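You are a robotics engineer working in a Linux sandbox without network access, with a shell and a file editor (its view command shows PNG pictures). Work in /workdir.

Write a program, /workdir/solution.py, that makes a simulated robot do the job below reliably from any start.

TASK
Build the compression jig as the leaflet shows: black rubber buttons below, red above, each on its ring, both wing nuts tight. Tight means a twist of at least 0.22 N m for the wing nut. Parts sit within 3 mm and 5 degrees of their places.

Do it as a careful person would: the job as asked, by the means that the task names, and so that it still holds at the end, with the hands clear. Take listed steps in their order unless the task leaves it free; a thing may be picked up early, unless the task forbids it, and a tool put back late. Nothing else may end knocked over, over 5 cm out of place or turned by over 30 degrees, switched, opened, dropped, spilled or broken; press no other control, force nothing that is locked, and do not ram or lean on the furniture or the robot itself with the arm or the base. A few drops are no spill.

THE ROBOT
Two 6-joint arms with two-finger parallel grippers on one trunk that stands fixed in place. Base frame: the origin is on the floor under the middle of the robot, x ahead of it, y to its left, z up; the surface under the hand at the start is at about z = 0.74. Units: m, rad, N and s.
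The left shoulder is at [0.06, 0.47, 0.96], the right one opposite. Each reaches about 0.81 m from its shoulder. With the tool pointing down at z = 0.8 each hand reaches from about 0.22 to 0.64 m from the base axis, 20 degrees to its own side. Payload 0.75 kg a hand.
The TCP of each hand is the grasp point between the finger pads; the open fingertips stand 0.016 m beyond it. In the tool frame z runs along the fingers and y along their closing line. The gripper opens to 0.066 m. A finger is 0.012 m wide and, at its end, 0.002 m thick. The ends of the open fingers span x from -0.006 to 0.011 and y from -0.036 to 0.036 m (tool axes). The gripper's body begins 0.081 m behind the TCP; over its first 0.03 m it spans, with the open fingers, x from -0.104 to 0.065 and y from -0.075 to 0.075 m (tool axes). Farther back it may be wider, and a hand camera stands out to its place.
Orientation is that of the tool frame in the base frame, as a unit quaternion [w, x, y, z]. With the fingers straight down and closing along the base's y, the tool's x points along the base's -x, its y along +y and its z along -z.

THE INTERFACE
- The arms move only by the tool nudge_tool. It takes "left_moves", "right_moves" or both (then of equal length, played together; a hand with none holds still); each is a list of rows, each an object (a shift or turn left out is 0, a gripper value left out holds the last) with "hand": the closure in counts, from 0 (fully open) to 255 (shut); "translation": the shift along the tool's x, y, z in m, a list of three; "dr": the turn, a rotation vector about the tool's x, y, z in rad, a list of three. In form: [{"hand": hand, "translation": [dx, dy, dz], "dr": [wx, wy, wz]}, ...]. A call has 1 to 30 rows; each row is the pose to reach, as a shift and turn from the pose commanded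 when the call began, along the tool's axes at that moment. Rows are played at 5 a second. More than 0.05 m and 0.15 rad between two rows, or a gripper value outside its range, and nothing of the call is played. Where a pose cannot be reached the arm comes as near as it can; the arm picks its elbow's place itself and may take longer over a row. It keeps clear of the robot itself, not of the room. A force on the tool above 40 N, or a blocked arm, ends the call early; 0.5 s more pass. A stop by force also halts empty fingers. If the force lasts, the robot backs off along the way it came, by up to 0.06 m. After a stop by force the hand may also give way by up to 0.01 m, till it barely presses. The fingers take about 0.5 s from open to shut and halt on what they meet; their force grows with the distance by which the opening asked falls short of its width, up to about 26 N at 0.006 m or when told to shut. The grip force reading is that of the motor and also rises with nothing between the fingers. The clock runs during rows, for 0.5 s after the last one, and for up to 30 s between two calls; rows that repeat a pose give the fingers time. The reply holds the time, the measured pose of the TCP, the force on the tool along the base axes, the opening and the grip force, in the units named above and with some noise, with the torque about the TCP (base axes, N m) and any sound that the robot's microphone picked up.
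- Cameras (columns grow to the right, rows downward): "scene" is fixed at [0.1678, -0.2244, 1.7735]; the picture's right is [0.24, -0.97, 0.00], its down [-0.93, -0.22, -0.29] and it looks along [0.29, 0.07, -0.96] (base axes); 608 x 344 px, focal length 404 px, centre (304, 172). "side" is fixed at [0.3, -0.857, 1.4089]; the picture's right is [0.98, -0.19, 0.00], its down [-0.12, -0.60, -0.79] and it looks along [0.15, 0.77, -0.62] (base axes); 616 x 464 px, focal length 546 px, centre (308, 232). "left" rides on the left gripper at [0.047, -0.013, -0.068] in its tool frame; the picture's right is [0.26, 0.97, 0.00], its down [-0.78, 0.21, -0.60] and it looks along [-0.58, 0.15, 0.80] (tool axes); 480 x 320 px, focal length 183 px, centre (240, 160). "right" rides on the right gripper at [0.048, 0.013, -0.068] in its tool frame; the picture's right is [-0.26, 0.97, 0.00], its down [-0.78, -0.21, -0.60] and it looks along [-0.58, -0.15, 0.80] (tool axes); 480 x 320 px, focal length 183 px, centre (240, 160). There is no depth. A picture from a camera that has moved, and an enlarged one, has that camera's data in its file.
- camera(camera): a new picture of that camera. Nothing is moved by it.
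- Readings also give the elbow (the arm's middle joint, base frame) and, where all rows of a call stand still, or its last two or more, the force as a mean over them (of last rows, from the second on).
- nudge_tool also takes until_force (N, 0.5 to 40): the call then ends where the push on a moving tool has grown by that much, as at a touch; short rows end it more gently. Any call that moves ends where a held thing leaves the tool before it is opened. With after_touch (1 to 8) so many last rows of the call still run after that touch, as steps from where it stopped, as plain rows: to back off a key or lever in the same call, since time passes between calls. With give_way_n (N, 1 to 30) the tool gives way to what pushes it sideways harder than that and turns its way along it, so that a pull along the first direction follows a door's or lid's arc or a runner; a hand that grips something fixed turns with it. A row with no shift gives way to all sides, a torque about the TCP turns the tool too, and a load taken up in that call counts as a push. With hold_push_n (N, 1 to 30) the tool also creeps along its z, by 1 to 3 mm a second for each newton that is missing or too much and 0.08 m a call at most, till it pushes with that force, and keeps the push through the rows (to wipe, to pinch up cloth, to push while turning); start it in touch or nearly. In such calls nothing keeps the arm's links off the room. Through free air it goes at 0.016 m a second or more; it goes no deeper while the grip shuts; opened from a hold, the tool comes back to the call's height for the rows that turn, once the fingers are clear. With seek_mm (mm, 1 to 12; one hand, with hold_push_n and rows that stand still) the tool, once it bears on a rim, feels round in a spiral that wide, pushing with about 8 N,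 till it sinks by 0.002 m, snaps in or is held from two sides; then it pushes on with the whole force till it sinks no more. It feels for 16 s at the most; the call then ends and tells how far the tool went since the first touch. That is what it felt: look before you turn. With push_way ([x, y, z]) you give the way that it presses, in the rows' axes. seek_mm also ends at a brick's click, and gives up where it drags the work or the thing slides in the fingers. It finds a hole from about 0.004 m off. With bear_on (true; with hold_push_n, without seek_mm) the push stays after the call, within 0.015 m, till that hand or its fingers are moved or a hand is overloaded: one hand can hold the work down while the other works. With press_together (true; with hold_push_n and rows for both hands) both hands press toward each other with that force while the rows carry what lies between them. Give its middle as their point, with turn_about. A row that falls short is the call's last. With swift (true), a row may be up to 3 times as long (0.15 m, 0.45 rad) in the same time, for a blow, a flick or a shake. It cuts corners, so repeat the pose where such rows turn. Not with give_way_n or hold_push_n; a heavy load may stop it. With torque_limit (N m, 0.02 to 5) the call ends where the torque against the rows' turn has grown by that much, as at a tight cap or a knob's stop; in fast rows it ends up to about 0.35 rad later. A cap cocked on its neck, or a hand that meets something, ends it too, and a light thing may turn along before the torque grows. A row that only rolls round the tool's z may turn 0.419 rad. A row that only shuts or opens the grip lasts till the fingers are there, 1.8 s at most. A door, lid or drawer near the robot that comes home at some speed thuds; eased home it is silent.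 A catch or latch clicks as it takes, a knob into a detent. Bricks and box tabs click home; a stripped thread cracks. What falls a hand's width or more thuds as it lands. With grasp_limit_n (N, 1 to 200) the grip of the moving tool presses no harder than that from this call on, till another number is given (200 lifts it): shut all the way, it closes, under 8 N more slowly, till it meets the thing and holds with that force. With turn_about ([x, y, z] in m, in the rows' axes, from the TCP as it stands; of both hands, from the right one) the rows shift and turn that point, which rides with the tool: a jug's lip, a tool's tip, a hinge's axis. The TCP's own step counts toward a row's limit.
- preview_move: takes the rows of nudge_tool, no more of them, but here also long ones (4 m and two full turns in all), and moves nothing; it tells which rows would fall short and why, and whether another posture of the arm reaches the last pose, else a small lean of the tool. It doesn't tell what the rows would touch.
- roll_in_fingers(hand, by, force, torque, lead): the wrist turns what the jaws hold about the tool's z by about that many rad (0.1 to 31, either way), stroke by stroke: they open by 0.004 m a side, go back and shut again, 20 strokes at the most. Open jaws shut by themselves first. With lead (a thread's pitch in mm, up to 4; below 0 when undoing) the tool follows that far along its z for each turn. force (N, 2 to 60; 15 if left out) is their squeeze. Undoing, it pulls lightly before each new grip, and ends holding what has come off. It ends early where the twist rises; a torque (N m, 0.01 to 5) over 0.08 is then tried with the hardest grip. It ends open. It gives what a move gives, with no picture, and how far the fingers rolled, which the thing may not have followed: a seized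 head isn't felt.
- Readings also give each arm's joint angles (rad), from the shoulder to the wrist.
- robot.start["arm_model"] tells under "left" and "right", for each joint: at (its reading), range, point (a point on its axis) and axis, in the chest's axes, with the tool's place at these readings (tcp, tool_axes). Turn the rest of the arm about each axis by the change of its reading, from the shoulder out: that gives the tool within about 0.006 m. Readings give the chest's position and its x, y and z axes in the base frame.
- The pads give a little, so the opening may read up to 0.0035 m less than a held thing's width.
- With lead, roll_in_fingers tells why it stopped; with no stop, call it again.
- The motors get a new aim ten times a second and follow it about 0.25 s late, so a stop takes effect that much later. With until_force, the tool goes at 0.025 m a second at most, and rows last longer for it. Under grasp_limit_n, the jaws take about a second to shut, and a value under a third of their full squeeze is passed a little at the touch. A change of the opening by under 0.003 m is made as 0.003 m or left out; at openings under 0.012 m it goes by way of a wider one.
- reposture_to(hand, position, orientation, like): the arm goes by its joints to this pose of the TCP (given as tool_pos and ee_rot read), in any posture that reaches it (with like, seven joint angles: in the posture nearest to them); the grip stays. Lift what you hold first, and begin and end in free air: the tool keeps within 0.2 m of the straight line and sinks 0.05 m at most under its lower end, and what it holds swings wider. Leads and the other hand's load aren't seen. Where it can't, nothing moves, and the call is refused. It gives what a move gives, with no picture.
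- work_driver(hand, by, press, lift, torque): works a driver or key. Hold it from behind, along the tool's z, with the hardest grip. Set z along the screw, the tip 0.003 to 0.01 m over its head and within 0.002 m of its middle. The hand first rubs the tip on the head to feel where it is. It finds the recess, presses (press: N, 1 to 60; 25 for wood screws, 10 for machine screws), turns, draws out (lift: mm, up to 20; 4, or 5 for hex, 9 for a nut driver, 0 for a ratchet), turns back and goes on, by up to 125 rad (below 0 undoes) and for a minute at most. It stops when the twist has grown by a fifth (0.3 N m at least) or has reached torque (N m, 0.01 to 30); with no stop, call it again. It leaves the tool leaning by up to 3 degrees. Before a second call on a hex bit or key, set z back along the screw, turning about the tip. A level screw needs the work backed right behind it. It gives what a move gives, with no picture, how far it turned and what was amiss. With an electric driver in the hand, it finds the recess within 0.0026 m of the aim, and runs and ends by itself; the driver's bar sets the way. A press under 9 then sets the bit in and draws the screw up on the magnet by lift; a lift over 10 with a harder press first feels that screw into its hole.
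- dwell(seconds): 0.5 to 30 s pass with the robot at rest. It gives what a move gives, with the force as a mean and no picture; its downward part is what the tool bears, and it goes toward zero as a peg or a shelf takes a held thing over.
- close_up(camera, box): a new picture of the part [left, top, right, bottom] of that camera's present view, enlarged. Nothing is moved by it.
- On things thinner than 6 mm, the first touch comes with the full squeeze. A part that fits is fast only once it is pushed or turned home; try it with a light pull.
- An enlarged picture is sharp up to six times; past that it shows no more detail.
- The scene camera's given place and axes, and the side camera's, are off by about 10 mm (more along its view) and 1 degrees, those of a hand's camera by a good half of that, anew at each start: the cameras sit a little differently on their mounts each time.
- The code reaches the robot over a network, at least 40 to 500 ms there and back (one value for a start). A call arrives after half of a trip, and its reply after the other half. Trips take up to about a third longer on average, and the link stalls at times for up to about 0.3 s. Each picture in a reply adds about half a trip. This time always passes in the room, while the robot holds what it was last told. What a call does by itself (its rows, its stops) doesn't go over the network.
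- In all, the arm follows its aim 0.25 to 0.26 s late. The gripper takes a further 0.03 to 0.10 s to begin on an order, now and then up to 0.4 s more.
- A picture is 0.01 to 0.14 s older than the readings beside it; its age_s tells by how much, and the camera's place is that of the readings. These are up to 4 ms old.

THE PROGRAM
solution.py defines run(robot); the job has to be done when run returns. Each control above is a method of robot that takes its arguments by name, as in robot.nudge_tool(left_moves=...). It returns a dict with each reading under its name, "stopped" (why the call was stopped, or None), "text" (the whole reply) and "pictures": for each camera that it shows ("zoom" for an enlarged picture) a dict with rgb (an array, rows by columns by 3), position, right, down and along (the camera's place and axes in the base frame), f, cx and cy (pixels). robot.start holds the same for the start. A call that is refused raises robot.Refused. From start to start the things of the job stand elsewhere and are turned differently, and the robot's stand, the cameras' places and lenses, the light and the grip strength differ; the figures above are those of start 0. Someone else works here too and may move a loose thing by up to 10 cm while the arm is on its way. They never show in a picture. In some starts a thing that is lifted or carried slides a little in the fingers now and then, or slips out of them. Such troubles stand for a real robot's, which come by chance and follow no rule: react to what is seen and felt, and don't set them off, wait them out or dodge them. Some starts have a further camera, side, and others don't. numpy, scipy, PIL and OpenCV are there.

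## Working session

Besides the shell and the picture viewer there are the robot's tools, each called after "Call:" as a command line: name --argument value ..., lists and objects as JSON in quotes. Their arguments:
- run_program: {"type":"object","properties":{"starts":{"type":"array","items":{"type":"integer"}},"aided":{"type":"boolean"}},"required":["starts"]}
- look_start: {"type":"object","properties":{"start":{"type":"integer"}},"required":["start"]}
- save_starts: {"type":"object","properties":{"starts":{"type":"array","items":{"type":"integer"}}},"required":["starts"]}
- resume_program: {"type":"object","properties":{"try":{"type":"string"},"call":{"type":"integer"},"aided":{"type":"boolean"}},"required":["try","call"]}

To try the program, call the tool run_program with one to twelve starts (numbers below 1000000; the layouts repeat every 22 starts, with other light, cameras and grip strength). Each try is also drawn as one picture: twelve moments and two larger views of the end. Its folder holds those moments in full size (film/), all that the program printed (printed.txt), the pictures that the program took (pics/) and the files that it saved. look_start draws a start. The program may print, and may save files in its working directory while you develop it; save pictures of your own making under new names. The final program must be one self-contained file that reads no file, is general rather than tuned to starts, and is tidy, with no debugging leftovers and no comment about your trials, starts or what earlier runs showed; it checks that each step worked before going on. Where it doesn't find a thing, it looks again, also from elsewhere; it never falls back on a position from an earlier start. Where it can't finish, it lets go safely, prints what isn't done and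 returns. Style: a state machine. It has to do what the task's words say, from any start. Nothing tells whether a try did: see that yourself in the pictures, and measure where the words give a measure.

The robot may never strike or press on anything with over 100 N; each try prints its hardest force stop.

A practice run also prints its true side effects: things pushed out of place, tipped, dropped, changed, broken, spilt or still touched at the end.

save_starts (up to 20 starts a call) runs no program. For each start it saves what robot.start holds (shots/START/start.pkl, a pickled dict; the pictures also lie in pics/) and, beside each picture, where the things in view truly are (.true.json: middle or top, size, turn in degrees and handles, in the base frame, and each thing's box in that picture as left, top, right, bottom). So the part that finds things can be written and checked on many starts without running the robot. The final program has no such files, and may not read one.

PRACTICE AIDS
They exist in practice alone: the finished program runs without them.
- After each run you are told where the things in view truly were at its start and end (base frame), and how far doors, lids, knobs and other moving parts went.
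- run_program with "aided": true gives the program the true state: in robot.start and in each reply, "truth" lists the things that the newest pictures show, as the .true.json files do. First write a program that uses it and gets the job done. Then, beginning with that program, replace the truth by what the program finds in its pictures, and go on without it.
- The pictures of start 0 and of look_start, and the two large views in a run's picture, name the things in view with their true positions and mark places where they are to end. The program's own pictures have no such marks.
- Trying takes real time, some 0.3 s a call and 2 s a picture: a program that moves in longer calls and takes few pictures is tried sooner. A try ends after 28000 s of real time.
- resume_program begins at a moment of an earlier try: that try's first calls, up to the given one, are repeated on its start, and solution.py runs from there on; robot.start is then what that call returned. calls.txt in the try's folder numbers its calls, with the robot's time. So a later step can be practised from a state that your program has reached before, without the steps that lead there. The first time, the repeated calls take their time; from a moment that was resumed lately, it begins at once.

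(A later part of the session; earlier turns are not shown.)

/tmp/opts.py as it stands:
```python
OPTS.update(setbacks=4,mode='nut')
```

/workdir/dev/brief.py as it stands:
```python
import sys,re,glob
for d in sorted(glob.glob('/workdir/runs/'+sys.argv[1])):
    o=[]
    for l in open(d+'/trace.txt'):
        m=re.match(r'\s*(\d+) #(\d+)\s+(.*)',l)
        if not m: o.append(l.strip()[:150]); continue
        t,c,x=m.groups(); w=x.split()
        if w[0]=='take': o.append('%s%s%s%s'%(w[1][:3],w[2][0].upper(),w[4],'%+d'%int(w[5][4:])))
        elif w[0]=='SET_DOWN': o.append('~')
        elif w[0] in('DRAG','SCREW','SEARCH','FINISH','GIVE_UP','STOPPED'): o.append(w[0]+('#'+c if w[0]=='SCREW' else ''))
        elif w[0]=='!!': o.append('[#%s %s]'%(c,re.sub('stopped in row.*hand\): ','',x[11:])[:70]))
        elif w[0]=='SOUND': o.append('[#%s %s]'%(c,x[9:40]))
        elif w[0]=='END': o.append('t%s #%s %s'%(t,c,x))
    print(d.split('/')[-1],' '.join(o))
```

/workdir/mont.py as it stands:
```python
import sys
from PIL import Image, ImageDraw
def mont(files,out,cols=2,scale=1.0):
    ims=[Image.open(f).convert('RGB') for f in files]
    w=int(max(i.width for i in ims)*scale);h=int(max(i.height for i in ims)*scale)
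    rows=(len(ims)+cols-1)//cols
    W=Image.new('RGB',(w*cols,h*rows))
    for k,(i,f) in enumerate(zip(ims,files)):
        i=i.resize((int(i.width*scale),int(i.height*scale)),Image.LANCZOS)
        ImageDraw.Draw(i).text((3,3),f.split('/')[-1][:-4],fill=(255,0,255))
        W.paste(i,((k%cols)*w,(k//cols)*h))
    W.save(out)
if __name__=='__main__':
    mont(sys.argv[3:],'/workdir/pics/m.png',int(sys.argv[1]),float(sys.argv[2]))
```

```bash
cd /workdir; sed -i "s/'stopped in row.\*hand\\\\): '/r'stopped in row.*hand\\\\): '/" dev/brief.py; cat > dev/tr.sh <<'E'
#!/bin/bash
# tr.sh run from to
awk -v a=$2 -v b=$3 '{n=substr($2,2)+0; if(n>=a&&n<=b) print}' /workdir/runs/$1/trace.txt | cut -c6-${4:-150}
E
chmod +x dev/tr.sh; dev/tr.sh 024_start0 100 150; echo; dev/tr.sh 024_start4 150 185; echo; dev/tr.sh 024_start8 108 118;  dev/tr.sh 024_start8 200 210; echo; dev/tr.sh 024_start15 176 186; python mont.py 4 0.9 runs/024_start8/s01{0,1}*nut* runs/024_start8/s020*nut* runs/024_start4/s016*nut* runs/024_start15/s018*nut* runs/024_start0/s01[12]*held*
```

```text
#102    settled [-0.6 -0.1 -1.9 -0.   0.1 -0. ]
#104    shut w15.1 miss [-1.  -0.5 -1.7]
#106    held nut trust0.83 H[1.1 0.  5.2] pitch0 w15.1 err[-9.  -1.8 -0.6] tilt0/0
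#106 SEAT
#106     lean0 q [ 1.   0.6  1.5 -0.   1.1 -0.4]
#108    held nut trust0.85 H[ 1.1 -0.1  5.2] pitch-0 w15.1 err[-5.8  0.7  1.8] tilt1/1
#109    base base trust0.95 [367.3 -45.2 765.2] err[-5.7 -0.2] yaw-0.5
#111    held nut trust0.87 H[ 1.1 -0.   5.2] pitch-0 w15.1 err[-6.5  0.3  1.1] tilt1/1 inbase[-71.3  -2.8  68.9]
#115    settled [-0.3 -0.1 -1.5 -0.  -0.   0.1]
#118    held nut trust0.84 H[ 0.7 -0.2  3.1] pitch-7 w15.1 err[-6.4  0.6  1.4] tilt6/5 inbase[-70.1  -0.7  63.3]
#122    held nut trust0.85 H[ 0.8 -0.1  3. ] pitch-7 w15.1 err[-6.   0.1  1.5] tilt7/5 inbase[-70.5  -0.1  61.4]
#126    held nut trust0.83 H[ 0.9 -0.   2.7] pitch-7 w15.1 err[-5.8  0.   2.2] tilt0/1 inbase[-71.   -0.   74.1]
#128    settled [-0.2 -0.1 -0.3 -0.2 -0.4  0.1]
#131    held nut trust0.59 H[ 0.8 -0.5 -2.8] pitch-35 w14.3 err[-5.6 -1.8  5.6] tilt28/26 inbase[-71.7  -3.4  66.6]
#131 !! SETBACK the nut does not go onto the stud
#131 RECOVER
#132 SURVEY
#141    survey 15 [('red', [487.0, -459.0, 754.0], 89), ('black', [646.0, -452.0, 753.0], 45), ('nut', [513.0, -231.0, 760.0], 87)] base [366.3 -
#141 SET_DOWN
#141     lean-25 q [ 0.1  0.7  1.6 -0.1  0.4  0.2]
#143    held nut trust0.69 H[ 1.8 -0.1 -4. ] pitch-35 w14.3 err[-14.8  -4.5   2.3] tilt11/8
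#148    loose nut trust0.87 [ 611.8 -407.6  762.2] err[-11.2  -3.6   0.2] tilt2/0
#148 FETCH
#150    loose nut trust0.80 [ 613.2 -407.3  760.8] err[-9.8 -3.3 -1.2] tilt1/0
#150    take nut right grip 0 lean0 q [ 0.1  1.   1.  -0.   1.2 -0.3]

#151    held nut trust0.79 H[-2.9 10.  19.5] pitch55 w10.2 notruth inbase[-25.6  77.9  20. ]
#157    loose nut trust0.83 [366.6  42.2 759.7] notruth
#157 FETCH
#161    loose nut trust0.76 [369.6  43.4 759.8] notruth
#161    take nut right grip 0 lean-5 q [ 1.1  1.1  0.7 -0.1  1.3  1. ]
#167    settled [ 0.  -0.1 -0.6 -0.2  0.7 -0.1]
#170    settled [ 1.1  1.9  3.8 -0.   0.4 -0. ]
#170 !! SETBACK the fingers do not get down to the nut
#170 RECOVER
#172 SURVEY
#181    survey 15 [] base [380.1 -45.3 -12.4]
#181 CHOOSE nut
#181 FETCH
#184    loose nut trust0.87 [369.3  44.4 761.8] notruth
#184    take nut right grip 0 lean10 q [ 1.1  1.1  0.8 -0.2  1.2 -2.1]

#108    base base trust0.93 [377.9 -68.2 762.6] err[-3.1  0.8] yaw-0.1
#108 CHOOSE nut
#108 FETCH
#110    loose nut trust0.80 [529.1 -18.4 760.2] notruth
#110    take nut right grip 3 lean-25 q [ 0.8  1.   0.9 -0.2  0.8  0.6]
#112    settled [ 0.5 -0.2  0.5 -0.4 -0.8  0.2]
#115    settled [ 0.1  0.1  0.7 -0.3 -0.4  0.2]
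#117    shut w0.0 miss [0.6 2.  2.6]
#117 !! SETBACK the fingers have missed the nut
#117 RECOVER
#200    base base trust0.93 [377.  -69.7 763.3] err[-3.   0.3] yaw0.8
#201    seated nut trust0.81 off[-0.1  2.9  1.9] err[-5.3  0.2  0.6] tilt1/0
#201 CHOOSE nut
#201 FETCH
#203    loose nut trust0.82 [530.7 -11.1 761. ] notruth
#203    take nut right grip 3 lean-30 q [ 0.9  1.   1.  -0.3  0.7  0.6]
#205    settled [-0.2  0.4 -0.7  0.3  0.4  0.1]
#207    settled [-0.   0.1  0.   0.3  0.2  0.1]
#209    shut w0.0 miss [1.1 1.4 1.9]
#209 !! SETBACK the fingers have missed the nut
#209 RECOVER

#176    held nut trust0.86 H[1.2 0.2 6.8] pitch-1 w15.2 err[ 4.9 -0.4 -1.5] tilt1/1 inbase[-69.8   0.7  61.1]
#179 INSPECT
#181    base base trust0.94 [383.6 -68.7 762.8] err[ 4.6 -1.7] yaw-0.2
#182    seated nut trust0.89 off[-0.4  0.7 -1.2] err[ 4.5  0.3 -1.5] tilt1/0
#182 CHOOSE nut
#182 FETCH
#184    loose nut trust0.62 [681.1 -54.8 753.3] notruth
#184 !! SETBACK no way is found to pick up the nut
#184 RECOVER
#186 SURVEYTraceback (most recent call last):
  File "/workdir/mont.py", line 14, in <module>
    mont(sys.argv[3:],'/workdir/pics/m.png',int(sys.argv[1]),float(sys.argv[2]))
    ~~~~^^^^^^^^^^^^^^^^^^^^^^^^^^^^^^^^^^^^^^^^^^^^^^^^^^^^^^^^^^^^^^^^^^^^^^^^
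  File "/workdir/mont.py", line 4, in mont
    ims=[Image.open(f).convert('RGB') for f in files]
         ~~~~~~~~~~^^^
    fp = builtins.open(filename, "rb")
FileNotFoundError: [Errno 2] No such file or directory: 'runs/024_start8/s010*nut*'
```

View /workdir/pics/m.png

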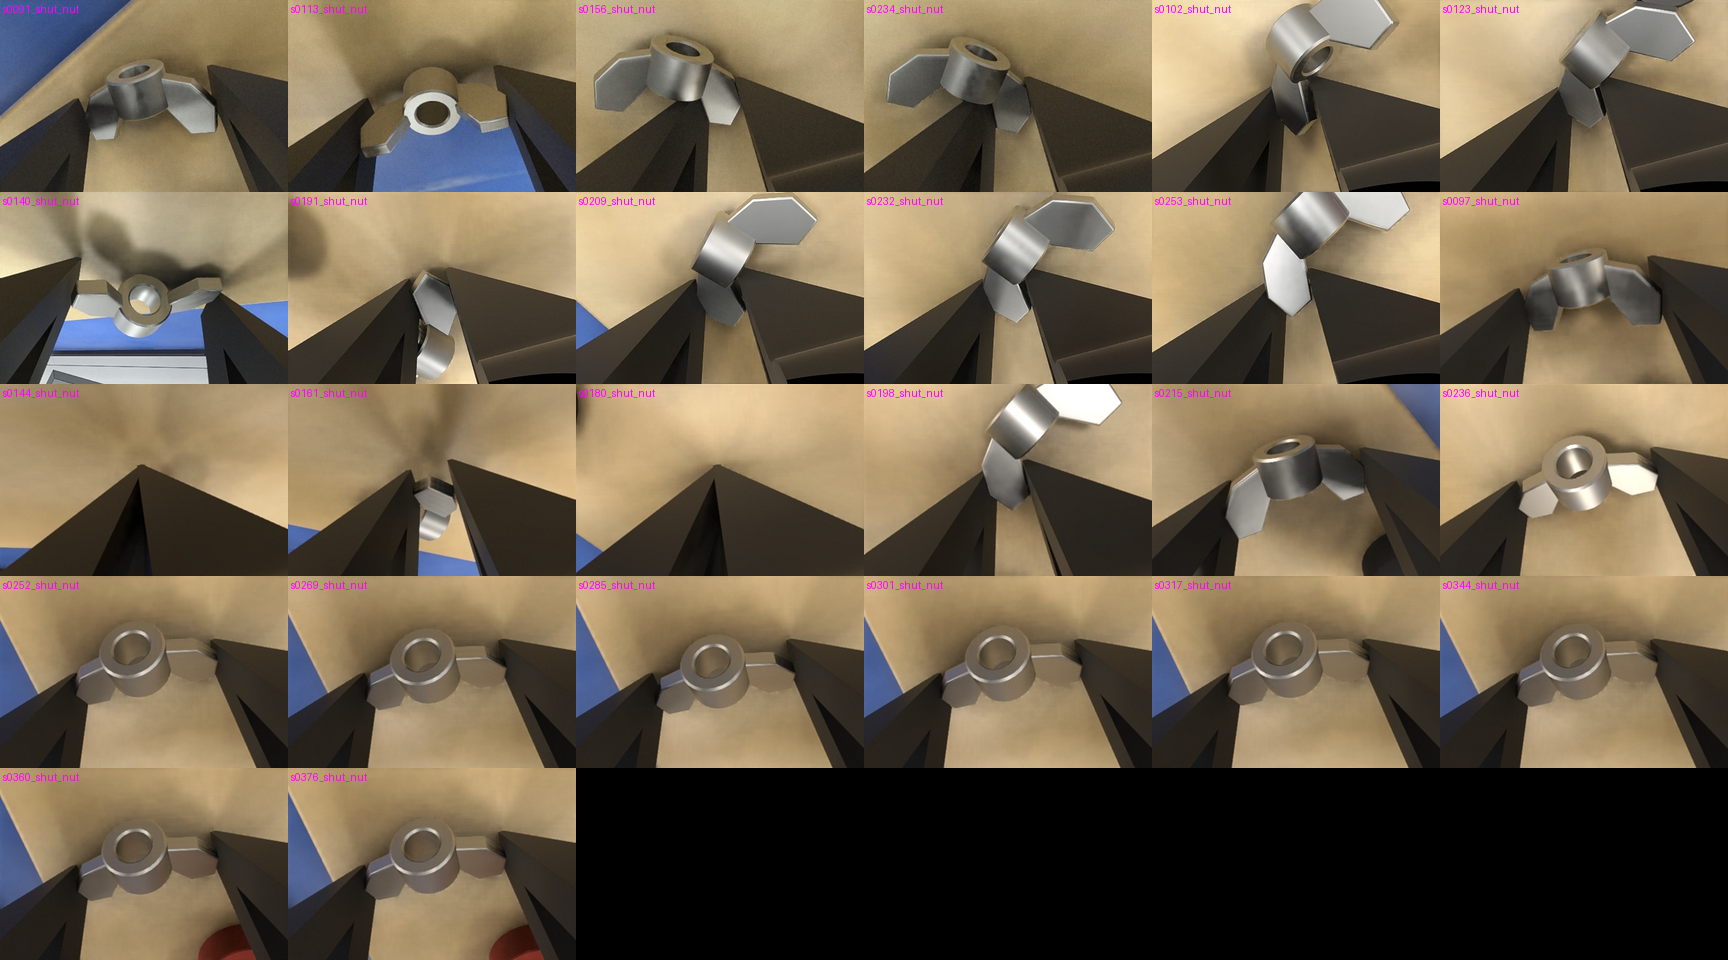

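```bash
cd /workdir && ls && wc -l src/*.py && cat build.sh && cat dev/mk.sh && ls runs | tail -30
```

```text
build.sh
dev
mont.py
pics
runs
shots
solution.py
src
start0
tool_starts.py
tool_truth.py
   104 src/10_geometry.py
   314 src/20_arm.py
   282 src/30_view.py
    90 src/40_parts.py
   279 src/50_survey.py
   393 src/60_plan.py
   234 src/70_sight.py
   492 src/80_build.py
  2188 total
#!/bin/bash
# build.sh [extra dev files...] -> solution.py
cd /workdir; cat src/*.py "$@" > solution.py; python -c "import ast;ast.parse(open('solution.py').read())"; wc -l solution.py
#!/bin/bash
# mk.sh "setbacks=2,built=5" [run_dir call]
cd /workdir; echo "OPTS.update($1)" > /tmp/opts.py
if [ -n "$2" ]; then python - "$2" "$3" >> /tmp/opts.py <<'P'
import sys,base64,zlib
print("OPTS.update(call=%d,snap=%r)"%(int(sys.argv[2]),base64.b64encode(zlib.compress(open('runs/%s/snap%04d.pkl'%(sys.argv[1],int(sys.argv[2])),'rb').read())).decode()))
P
fi
./build.sh dev/trace.py $EXTRA /tmp/opts.py; python -m pyflakes solution.py 2>/dev/null | head
018_start0
018_start5
019_start0
019_start1
019_start4
019_start5
020_start0
020_start1
020_start4
020_start5
021_start0
021_start1
021_start4
021_start5
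022_start0
022_start1
022_start4
022_start5
023_start0
023_start1
023_start4
023_start5
023_start8
023_start9
024_start0
024_start1
024_start15
024_start3
024_start4
024_start8
```

```bash
cd /workdir && cat src/80_build.py
```

```text
# ---------------------------------------------------------------- the state machine

HOVER = 45 * MM
PLATE_MASS = 0.5
MOST_SETBACKS = 30
BUTTON_TOLERANCE = 1.8 * MM
SEARCH_SPOTS = [(x, y, 0) for x in (-0.1, 0.1) for y in (-0.3, -0.1, 0.1, 0.3)]
THREAD_START, NUT_SEAT = 53 * MM, 45 * MM
CLEAR_OF_WINGS, STROKE_START, STROKE_END, MOST_STROKES = 52 * MM, -PI / 2, PI / 2, 22
TIGHTENING_TORQUE = 0.34


class Builder:
    """The state machine. Each state does one step, checks it and returns the next state.

    survey -> calibrate -> choose;  choose -> drag | fetch | search | finish;  fetch -> deliver;
    deliver -> set_down | seat;  seat -> screw | inspect;  drag, set_down, screw, inspect -> choose.
    A setback in any state leads to recover and a new survey, and too many of them to give_up.
    """

    def __init__(self, robot):
        self.robot, self.bench = robot, Bench(robot)
        self.arms = [Arm(robot, side) for side in ("left", "right")]
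        self.chance = np.random.default_rng(0)
        self.parked, self.calibrated, self.tight = set(), False, []
        self.route = self.wanted = self.load = self.planned = self.rest = self.pull = self.worker = None
        self.failed_holds, self.setbacks, self.drags, self.repeats, self.searches = [], 0, 0, 0, 0

    def run(self):
        state = self.survey
        while state:
            try:
                state = state()
            except (Setback, self.robot.Refused) as setback:
                print(f"setback in {state.__name__}: {setback}")
                self.setbacks += 1
                state = self.recover if self.setbacks <= MOST_SETBACKS else self.give_up

    def note(self, trouble):
        """Counts a step that has to be repeated; too many of them for one part are a setback."""
        self.repeats += 1
        if self.repeats % 8 == 0:
            raise Setback(trouble)

    # moving about

    def cloud(self, arm, opening=None):
        carried = [self.load.points()] if self.load and self.load.arm is arm else []
        return np.vstack([finger_points(arm.width), finger_points(opening or arm.width), body_points(arm.side)] + carried)

    def travel(self, arm, goal, opening=None):
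        """Takes a hand to a pose over the bench, with the other one out of the way."""
        for other in self.arms:
            if other is not arm:
                self.park(other)
        self.parked.discard(arm)
        self.fly(arm, goal, opening)

    def fly(self, arm, goal, opening=None):
        relief = self.bench.relief() if self.bench.base else Relief([Thing("beam", pose())])
        speed = dict(pace=0.022, turn=0.11) if self.load and self.load.arm is arm else dict(pace=0.035, turn=0.22)
        arm.travel(goal, relief, self.cloud(arm, opening), (22 if self.calibrated else 50) * MM, opening=opening, **speed)

    def park(self, arm):
        if arm not in self.parked:
            side = -arm.chain.sign
            park = pose([0.22, 0.66 * side, 0.95], spin(2, 50 * DEG * side) @ DOWN)
            if self.load and self.load.arm is arm:
                park[:3, :3] = spin(2, arm.chain.sign * (arm.chain.inverse(park)[0] - arm.q[0])) @ arm.tool[:3, :3]
            self.fly(arm, park)
            self.parked.add(arm)

    def park_both(self):
        for arm in self.arms:
            self.park(arm)

    def nearest_arm(self, place):
        return min(self.arms, key=lambda arm: norm(arm.chain.shoulder - place))

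    def rise(self, arm, by, **options):
        goal = shifted(arm.tool, UP * by)
        arm.go(arm.limited(arm.line(goal)), **options)

    def let_go(self, rise):
        """Opens the fingers just clear of the load and draws them up."""
        arm, grip = self.load.arm, self.load.grip
        self.load, arm.payload = None, 0.0
        arm.play([arm.aim_for(arm.read)] * 3, max(grip.opening, arm.width + 6 * MM))
        self.rise(arm, rise, pace=0.014)

    # looking

    def obstructions(self, arm, tool):
        """What may hide the base from a hand: the parts on it and the hand's load."""
        carried = [(self.load.shape, tool @ self.load.held)] if self.load and self.load.arm is arm else []
        return [(thing.shape, thing.pose) for thing in self.bench.jig()] + carried

    def lookouts(self, arm, tool, opening, seats=()):
        """Poses near this one, and turned like it, from which the base and some seats are seen; the best first."""
        base, view, fingers = self.bench.base, View(arm.wide, pose()), finger_shapes(opening)[1]
        sideways = (0, -55, 55, -90, 90) if self.load and self.load.kind == "plate" else (0, -45, 45)
        shifts = np.array([(x, y, z) for x in range(-80, 81, 40) for y in sideways for z in (0, 30)]) * MM
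        tools = shifted(np.tile(tool, (len(shifts), 1, 1)), shifts @ base.pose[:3, :3].T)
        clear = self.bench.relief().clearance(carry(tools, self.cloud(arm, opening)), coarse=True) > 8 * MM
        ranked = []
        for k in np.flatnonzero(arm.reaches(arm.chain.inverse(tools)) & clear):
            view.camera, view.blockers = tools[k] @ arm.mount, [(fingers, tools[k])]
            others = self.obstructions(arm, tools[k])
            points = view.outline(base.shape, base.pose, others, gap=0)[0]
            stud_tops = len(set(np.sign(points[points[:, 2] > (STUD_TOP - 2) * MM, 0])))
            extent = np.ptp(points[:, 0]) if len(points) else 0
            shares = [view.share_seen(seat.shape, base.pose @ seat.pose, others) for seat in seats]
            ranked.append((len(points) / 250 + 0.15 * stud_tops + 3 * extent - 2.5 * norm(shifts[k])
                           + 1.5 * min(shares, default=0), k))
        return [tools[k] for _, k in sorted(ranked, reverse=True)] or [tool]

    def sight_base(self, arm, moved=0.0):
        """The pose of the base as this hand sees it; moved is how far it may have gone since it was last seen."""
        base, others = self.bench.base, self.obstructions(arm, arm.tool)
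        view = arm.look(carry(base.pose, UP * 20 * MM), 0.1)
        fit = best_fit(view, base.shape, [base.pose], 5 * MM, [1.5 * MM] * 3 + [0.25 * DEG] * 3, others, base.pose,
                       (6, 4, 3, 2, 2), tries=1, level=True)
        if moved or fit.trust < 0.7:
            reach = max(moved, 10 * MM)
            guesses = [twisted(base.pose, np.r_[0, 0, 0, 0, 0, k * reach / 0.4]) for k in sorted(range(-5, 6), key=abs)]
            wider = best_fit(view, base.shape, guesses, reach, [6 * MM, 6 * MM, 1.5 * MM, 0.4 * DEG, 0.4 * DEG, 0.1], others)
            fit = wider if moved or wider.evidence > fit.evidence + 0.1 * fit.count else fit
        if fit.trust < 0.5 or abs(fit.pose[2, 3] - BASE_TOP) > 7 * MM:
            raise Setback("the base is not where it was")
        base.pose = on_board(fit.pose)
        return fit.pose

    def sight_loose(self, arm, thing):
        """Updates the pose of a loose part from the hand camera."""
        large = thing.kind == "plate"
        view = arm.look(thing.place, thing.shape.radius + 16 * MM)
        others = [(t.shape, t.pose) for t in [self.bench.base] + self.bench.jig() + self.bench.loose
                  if t is not thing and norm(t.place - thing.place) < 0.2]
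        ground, reaches = self.bench.ground(), (10, 6, 4, 3, 2)
        fit = locate(view, thing.kind, thing.place, (20 if large else 12) * MM, ground, others, reaches)
        if fit and norm(fit.pose[:3, 3] - thing.place) > 3 * MM:
            again = locate(view, thing.kind, fit.pose[:3, 3], 6 * MM, ground, others, reaches)
            fit = again if again and again.trust > fit.trust else fit
        if not fit or fit.trust < 0.55:
            self.bench.decoys.append(thing.place.copy())
            raise Setback(f"the {thing.kind} is not where it was")
        corners, ray = carry(fit.pose, thing.shape.corners), fit.pose[:3, 3] - view.eye
        sunk = np.clip(np.quantile(ground.under(corners) - corners[:, 2], 0.9) - MM, 0, 4 * MM)
        thing.pose = shifted(fit.pose, sunk * ray / ray[2] * (thing.kind == "nut"))

    def sight_seated(self, arm, base, seat):
        """The part that is on or near a seat, or None if none is to be seen there."""
        view = arm.look(carry(base, seat.place), seat.shape.radius + 10 * MM)
        others = [(s.shape, base @ s.pose) for s in self.bench.built if s is not seat] + [(SHAPES["base"], base)]
        guesses = [base @ seat.pose @ pose(R=R) for R in (headings(12, 180) if seat.kind == "nut" else [np.eye(3)])]
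        spread = [4 * MM, 4 * MM, (0.3 if seat.kind in BUTTONS else 1.5) * MM, DEG, DEG, 0.2]
        fit = best_fit(view, seat.shape, guesses, (7 if seat.kind in BUTTONS else 2) * MM, spread, others, level=True)
        return Thing(seat.kind, fit.pose) if fit.trust > 0.55 else None

    def sight_nut(self, arm, base, seat):
        """The pose of a nut on its stud; its seat is updated with the height and turn that are seen."""
        guess = base @ seat.pose
        view = arm.look(guess[:3, 3], 28 * MM)
        turns = np.r_[0, -12, 12, -24, 24, 40:141:15] * DEG
        guesses = [guess @ pose(UP * rise * MM, R) for rise in (0, -4, -8) for R in spin(2, turns)]
        fit = best_fit(view, seat.shape, guesses, 4 * MM, [2 * MM, 2 * MM, 3 * MM, DEG, DEG, 0.3],
                       [(SHAPES["base"], base)], reaches=(10, 6, 4, 3, 2))
        if fit.trust < 0.45:
            raise Setback("the nut is not to be seen on its stud")
        seen = inv(base) @ fit.pose
        seat.pose = pose([*seat.place[:2], seen[2, 3]], spin(2, yaw_of(seen)))
        return pose(fit.pose[:3, 3], base[:3, :3] @ seat.pose[:3, :3])

    def slack_nuts(self):
        return [seat for seat in self.bench.built if seat.kind == "nut" and seat not in self.tight]

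    # states

    def survey(self):
        self.park_both()
        self.bench.survey(self.load)
        if not self.calibrated:
            return self.calibrate
        if not self.load:
            return self.choose
        goal = self.route.goal if self.route.goal is None else self.bench.base.pose @ self.bench.open_seats()[0].pose
        self.route = Route(self.arms, self.bench, self.load.kind, goal, self.chance)
        return self.deliver

    def calibrate(self):
        calibration = Calibration(self.arms, self.bench.base.pose)
        for arm in self.arms:
            tried, mounted = [], False
            while len(calibration.readings(arm)) < 6:
                if len(tried) == 12:
                    raise Setback(f"the {arm.side} hand does not see the base")
                self.travel(arm, calibration.next_view(arm, self.bench.relief(), tried))
                tried.append(arm.q)
                mounted = mounted or fit_mount(arm)
                if mounted:
                    calibration.add_view(arm)
                    self.bench.register(calibration.base)
        self.calibrated = True
        return self.choose

    def choose(self):
        """Decides what comes next: sliding the base within reach, clearing its way, or the next part."""
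        seats = self.bench.open_seats()
        if not seats and self.slack_nuts():
            return self.screw
        if not seats:
            return self.finish
        site = Site(self.arms, self.bench)
        if site.shortfall(site.start) > (8 * MM if self.bench.built or self.drags > 4 else 0) and self.drags < 9:
            return self.plan_drag(site)
        kind, goal = seats[0].kind, self.bench.base.pose @ seats[0].pose
        strays = [thing for thing in self.bench.loose if thing.corners[:, 2].min() > BASE_TOP - 3 * MM
                  and Site.gaps(site.start, np.r_[thing.place[:2], 0][None])[0] == 0]
        if strays:
            self.wanted = [min(strays, key=lambda thing: norm(thing.place - goal[:3, 3]))]
            goal = goal if self.wanted[0].kind == kind else None
        else:
            self.wanted = [thing for thing in self.bench.loose if thing.kind == kind]
        if not self.wanted:
            return self.search
        self.route = Route(self.arms, self.bench, self.wanted[0].kind, goal, self.chance, ignore=self.wanted)
        return self.fetch

    def plan_drag(self, site):
        for ends, shifts, states in site.plans(self.chance):
            hold = site.stud_hold(self.arms, ends[0], shifts[0])
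            self.wanted = site.in_the_way(states)[:1]
            if self.wanted:
                self.route = Route(self.arms, self.bench, self.wanted[0].kind, None, self.chance,
                                   [Thing("base", base_at(state)) for state in states])
                if np.isfinite(self.route.pick(self.wanted[0])[0]):
                    return self.fetch
            elif hold:
                self.pull = (*hold, ends[0], shifts[0])
                return self.drag
        self.drags += 1
        raise Setback("no way is found to slide the base within reach")

    def drag(self):
        """Takes the base by a stud and slides it over the board."""
        arm, tool, end, shift = self.pull
        base, stud = self.bench.base, [end * STUD_X * MM, 0, 0]
        self.drags += 1
        expected = carry(base.pose, stud)
        self.travel(arm, shifted(tool, UP * 75 * MM), STUD_GRIP.opening)
        self.sight_base(arm)
        tool = shifted(tool, carry(base.pose, stud) - expected)
        arm.settle(shifted(tool, UP * 75 * MM), within=2.5 * MM, height=6 * MM)
        arm.move(tool, pace=0.014)
        arm.settle(tool, within=1.5 * MM, height=3 * MM)
        if not 3 * MM < arm.shut(STUD_GRIP.force) < 12 * MM:
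            raise Setback("the stud is not between the fingers")
        start = arm.tool
        arm.follow(arm.limited(arm.line(shifted(start, np.r_[shift + 5 * MM * unit(shift), 0]))), pace=0.006, free=False)
        arm.play([arm.aim_for(arm.read)] * 2)
        arm.grip(STUD_GRIP.opening)
        state = state_of(base.pose)
        base.pose = base_at(dragged(state, end, (arm.tool - start)[:2, 3], Site.TRAILS[0]))
        self.rise(arm, 75 * MM, pace=0.014)
        self.sight_base(arm, 40 * MM)
        return self.choose

    def fetch(self):
        """Looks at a wanted part from close by and picks it up."""
        seen = None
        for _ in range(5):
            plans = [(*self.route.pick(thing, self.failed_holds, seen), thing) for thing in self.wanted]
            cost, arm, grip, tool, thing = min(plans, key=lambda plan: plan[0])
            if not np.isfinite(cost):
                if seen is not None:
                    self.bench.decoys.append(thing.place.copy())
                    raise Setback(f"no way is found to pick up the {thing.kind}")
                arm = self.nearest_arm(thing.place)
                views = viewpoints(arm, thing.place, self.bench.relief(), 25 * MM)
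                if not len(views):
                    raise Setback(f"the {thing.kind} is out of reach")
                self.travel(arm, views[0])
            else:
                step = difference(shifted(tool, UP * HOVER), arm.tool)
                if seen is arm and norm(step[:3]) < 20 * MM and norm(step[3:]) < 22 * DEG:
                    break
                self.travel(arm, shifted(tool, UP * HOVER), grip.opening)
            self.sight_loose(arm, thing)
            seen, self.wanted = arm, [thing]
        else:
            raise Setback(f"no way is found to pick up the {thing.kind}")
        self.failed_holds.append(tool)
        self.take(arm, grip, tool, thing)
        self.failed_holds.pop()
        return self.deliver

    def take(self, arm, grip, tool, thing):
        over = thing.corners[:, 2].max() + 4 * MM - carry(tool, grip.fingers)[:, 2].min()
        arm.move(shifted(tool, UP * over), pace=0.014, opening=grip.opening)
        arm.settle(shifted(tool, UP * over), within=1.2 * MM, height=3 * MM)
        arm.move(shifted(tool, -UP * grip.press), pace=0.006, free=False)
        if not grip.press:
            arm.settle(tool, within=1.3 * MM, height=1.0 * MM, tries=2, free=False)
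        if arm.miss(tool, FINGERTIP)[2] > 3.5 * MM:
            raise Setback(f"the fingers do not get down to the {thing.kind}")
        arm.shut(grip.force)
        load = Load(arm, grip, thing)
        if not load.is_held():
            raise Setback(f"the fingers have missed the {thing.kind}")
        self.load, arm.payload = load, PLATE_MASS * (thing.kind == "plate")
        self.bench.loose.remove(thing)
        self.rise(arm, 35 * MM, pace=0.01)
        load.sight()

    def deliver(self):
        """Decides whether the load goes to its seat, or down on the board to be gripped anew."""
        load = self.load
        self.planned, self.rest = self.route.put(load.arm, load.grip, load.held)
        return self.seat if self.rest is None else self.set_down

    def set_down(self):
        load, arm = self.load, self.load.arm
        self.travel(arm, shifted(self.planned, UP * 30 * MM))
        load.sight()
        part = self.planned @ load.held
        lowest = min(carry(part, load.shape.corners)[:, 2].min(), carry(self.planned, load.grip.fingers)[:, 2].min())
        tool = shifted(self.planned, np.r_[(self.rest - part)[:2, 3], BOARD_TOP - lowest])
        arm.move(shifted(tool, UP * 6 * MM), pace=0.012)
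        arm.move(shifted(tool, -UP * MM), pace=0.003, free=False)
        if arm.miss(tool, FINGERTIP)[2] > 1.5 * MM:
            arm.nudge(shifted(tool, -UP * MM), FINGERTIP, SHORT_REACH, free=False)
        thing = Thing(load.kind, pose([*load.pose[:2, 3], self.rest[2, 3]], self.rest[:3, :3]))
        self.bench.loose.append(thing)
        self.let_go(HOVER)
        self.sight_loose(arm, thing)
        self.note(f"the {thing.kind} does not come to lie as it should")
        if self.route.goal is None:
            return self.choose
        self.wanted = [thing]
        return self.fetch

    def seat(self):
        """Brings the load over its seat, and sets it on its ring or slips it down its stud."""
        load, arm, seat = self.load, self.load.arm, self.bench.open_seats()[0]
        clear = 12 * MM if seat.kind in BUTTONS else STUD_TOP * MM - seat.corners[:, 2].min()
        self.travel(arm, self.lookouts(arm, shifted(self.planned, UP * (clear + 22 * MM)), arm.width)[0])
        seen = load.sight(self.bench.base)
        seating = Seating(load, self.sight_base(arm), seat, self.planned)
        if not seen or norm(difference(seating.tool(0), self.planned)[3:]) > 12 * DEG:
            self.note(f"the {seat.kind} does not lie still in the fingers")
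            return self.deliver
        if norm(seating.miss()[:2]) > 8 * MM:
            self.travel(arm, seating.tool(clear + 12 * MM))
        if seat.kind in BUTTONS:
            seating.set_on_ring()
        else:
            seating.slip_on(clear)
            seating.slide_down((THREAD_START - NUT_SEAT) * (seat.kind == "nut"))
        if seat.kind == "nut":
            seat.pose = pose(seat.place + UP * seating.miss()[2], spin(2, yaw_of(inv(seating.base) @ load.pose)))
        self.let_go(max(BASE_TOP + (STUD_TOP + 14) * MM - carry(arm.tool, FINGERTIP)[2], 35 * MM))
        self.bench.built.append(seat)
        self.worker = arm
        return self.inspect

    def inspect(self):
        """Checks the part that was set last, and its neighbours if it is a button; strays count as loose again."""
        arm, bench, last = self.worker, self.bench, self.bench.built[-1]
        unseen = [seat for seat in bench.built if seat.kind == last.kind] if last.kind in BUTTONS else [last]
        tried = []
        while unseen and len(tried) < 3:
            lookouts = self.lookouts(arm, arm.tool, FULL_OPENING, unseen)
            tried.append(next((T for T in lookouts if all(norm(T - t) > 35 * MM for t in tried)), lookouts[0]))
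            self.travel(arm, tried[-1], FULL_OPENING)
            base = self.sight_base(arm)
            for seat, thing in [(seat, self.sight_seated(arm, base, seat)) for seat in unseen]:
                if thing:
                    unseen.remove(seat)
                    if seat.kind in BUTTONS and norm((carry(inv(base), thing.place) - seat.place)[:2]) > BUTTON_TOLERANCE:
                        bench.built.remove(seat)
                        bench.loose.append(thing)
        if unseen:
            bench.built = [seat for seat in bench.built if seat not in unseen]
            raise Setback(f"the {last.kind} is not to be seen on its seat")
        self.repeats = 0
        return self.choose

    def screw(self):
        """Runs a nut down its stud in half turns, and tightens it."""
        seat = self.slack_nuts()[0]
        hub, base = GRIPS["nut"][0], self.bench.base.pose

        def hold(arm, nut):
            """The grip on the hub from which the wrist has half a turn before it."""
            tools = hub.candidates(nut[None], np.zeros(1))[0]
            return tools[abs(arm.chain.sign * arm.chain.inverse(tools)[:, 5] - STROKE_START).argmin()]

        arm = self.nearest_arm(carry(base, seat.place))
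        self.travel(arm, shifted(hold(arm, base @ seat.pose), UP * 32 * MM), CLEAR_OF_WINGS)
        base = self.sight_base(arm)
        nut = self.sight_nut(arm, base, seat)
        arm.move(hold(arm, nut), pace=0.008)
        for _ in range(MOST_STROKES):
            nut = self.sight_nut(arm, base, seat)
            base = shifted(base, (nut[:3, 3] - carry(base, seat.place)) * [1, 1, 0])
            tool, height = hold(arm, nut), seat.corners[:, 2].min()
            arm.settle(tool, within=0.8 * MM, height=1.2 * MM, tries=3)
            if not -5 * MM < arm.shut(hub.force) - hub.width < 3 * MM:
                raise Setback("the hub of the nut is not between the fingers")
            arm.nudge(shifted(arm.tool, -UP * 0.8 * MM), FINGERTIP, SHORT_REACH, free=False)
            start = arm.tool
            tight = self.stroke(arm, PI if height > NUT_SEAT + 4.5 * MM else 18 * DEG)
            seat.pose = seat.pose @ pose(R=spin(2, yaw_of(arm.tool) - yaw_of(start)))
            arm.play([arm.aim_for(arm.read)] * 3, CLEAR_OF_WINGS)
            if tight:
                self.rise(arm, 35 * MM, pace=0.014)
                if height > NUT_SEAT + 3.5 * MM:
                    raise Setback("the nut jams before it is down")
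                self.tight.append(seat)
                return self.choose
            nut = pose(nut[:3, 3], base[:3, :3] @ seat.pose[:3, :3])
            arm.roll(arm.chain.sign * (arm.chain.inverse(hold(arm, nut))[5] - arm.q[5]))
        raise Setback("the nut does not come tight")

    def stroke(self, arm, step):
        """Turns the held nut step by step, in small steps once it resists; returns whether it has come tight."""
        twist = strained = 0.0
        while STROKE_END - arm.chain.sign * arm.q[5] > 3 * DEG or twist > 0.15:
            turn = 2 * DEG if twist > 0.12 else min(step, STROKE_END - arm.chain.sign * arm.q[5])
            arm.roll(turn)
            twist = arm.reading("wrist_torque")[2] - np.median(arm.free_twists)
            if twist > TIGHTENING_TORQUE:
                return True
            if twist < 0.12:
                arm.free_twists.append(arm.reading("wrist_torque")[2])
            strained += turn * (twist > 0.15)
            if strained > 60 * DEG:
                raise Setback("the nut does not come tight, or the base turns with it")
        return False

    def search(self):
        """Looks over the board with a hand camera, a few places at a time, for a part that has not been found."""
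        kind, views = self.bench.open_seats()[0].kind, []
        spots = [self.bench.base.place, *carry(self.bench.board.pose, SEARCH_SPOTS)]
        for _ in range(3):
            spot = spots[self.searches % len(spots)]
            self.searches += 1
            arm = self.nearest_arm(spot)
            for tool in viewpoints(arm, spot, self.bench.relief(), 30 * MM)[:1]:
                self.travel(arm, tool, FULL_OPENING)
                views.append(arm.look(spot, 0.3))
        self.park_both()
        self.bench.survey(None, views)
        if not any(thing.kind == kind for thing in self.bench.loose):
            raise Setback(f"a {kind} is not to be found")
        return self.choose

    def recover(self):
        """Gets both hands clear, keeping a load that is still held."""
        if self.load and not self.load.is_held():
            self.load.arm.payload, self.load = 0.0, None
        for arm in self.arms:
            if arm not in self.parked:
                if not (self.load and self.load.arm is arm):
                    arm.grip(max(arm.opening, arm.width + 10 * MM))
                self.rise(arm, np.clip(0.87 - arm.tool[2, 3], 5 * MM, 90 * MM), pace=0.012)
        return self.survey

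    def finish(self):
        self.park_both()
        print("the jig is built and both wing nuts are tight")

    def give_up(self):
        """Puts down what is held, gets the hands clear and tells what is left undone."""
        for step in (self.recover, self.unload, self.recover, self.park_both):
            try:
                step()
            except (Setback, self.robot.Refused) as setback:
                print(f"setback in giving up: {setback}")
        undone = [f"set a {seat.kind}" for seat in self.bench.open_seats()]
        print("not done:", ", ".join(undone + ["tighten a nut"] * (2 - len(self.tight))))

    def unload(self):
        if self.load:
            self.route = Route(self.arms, self.bench, self.load.kind, None, self.chance)
            self.deliver()()


def run(robot):
    Builder(robot).run()
```

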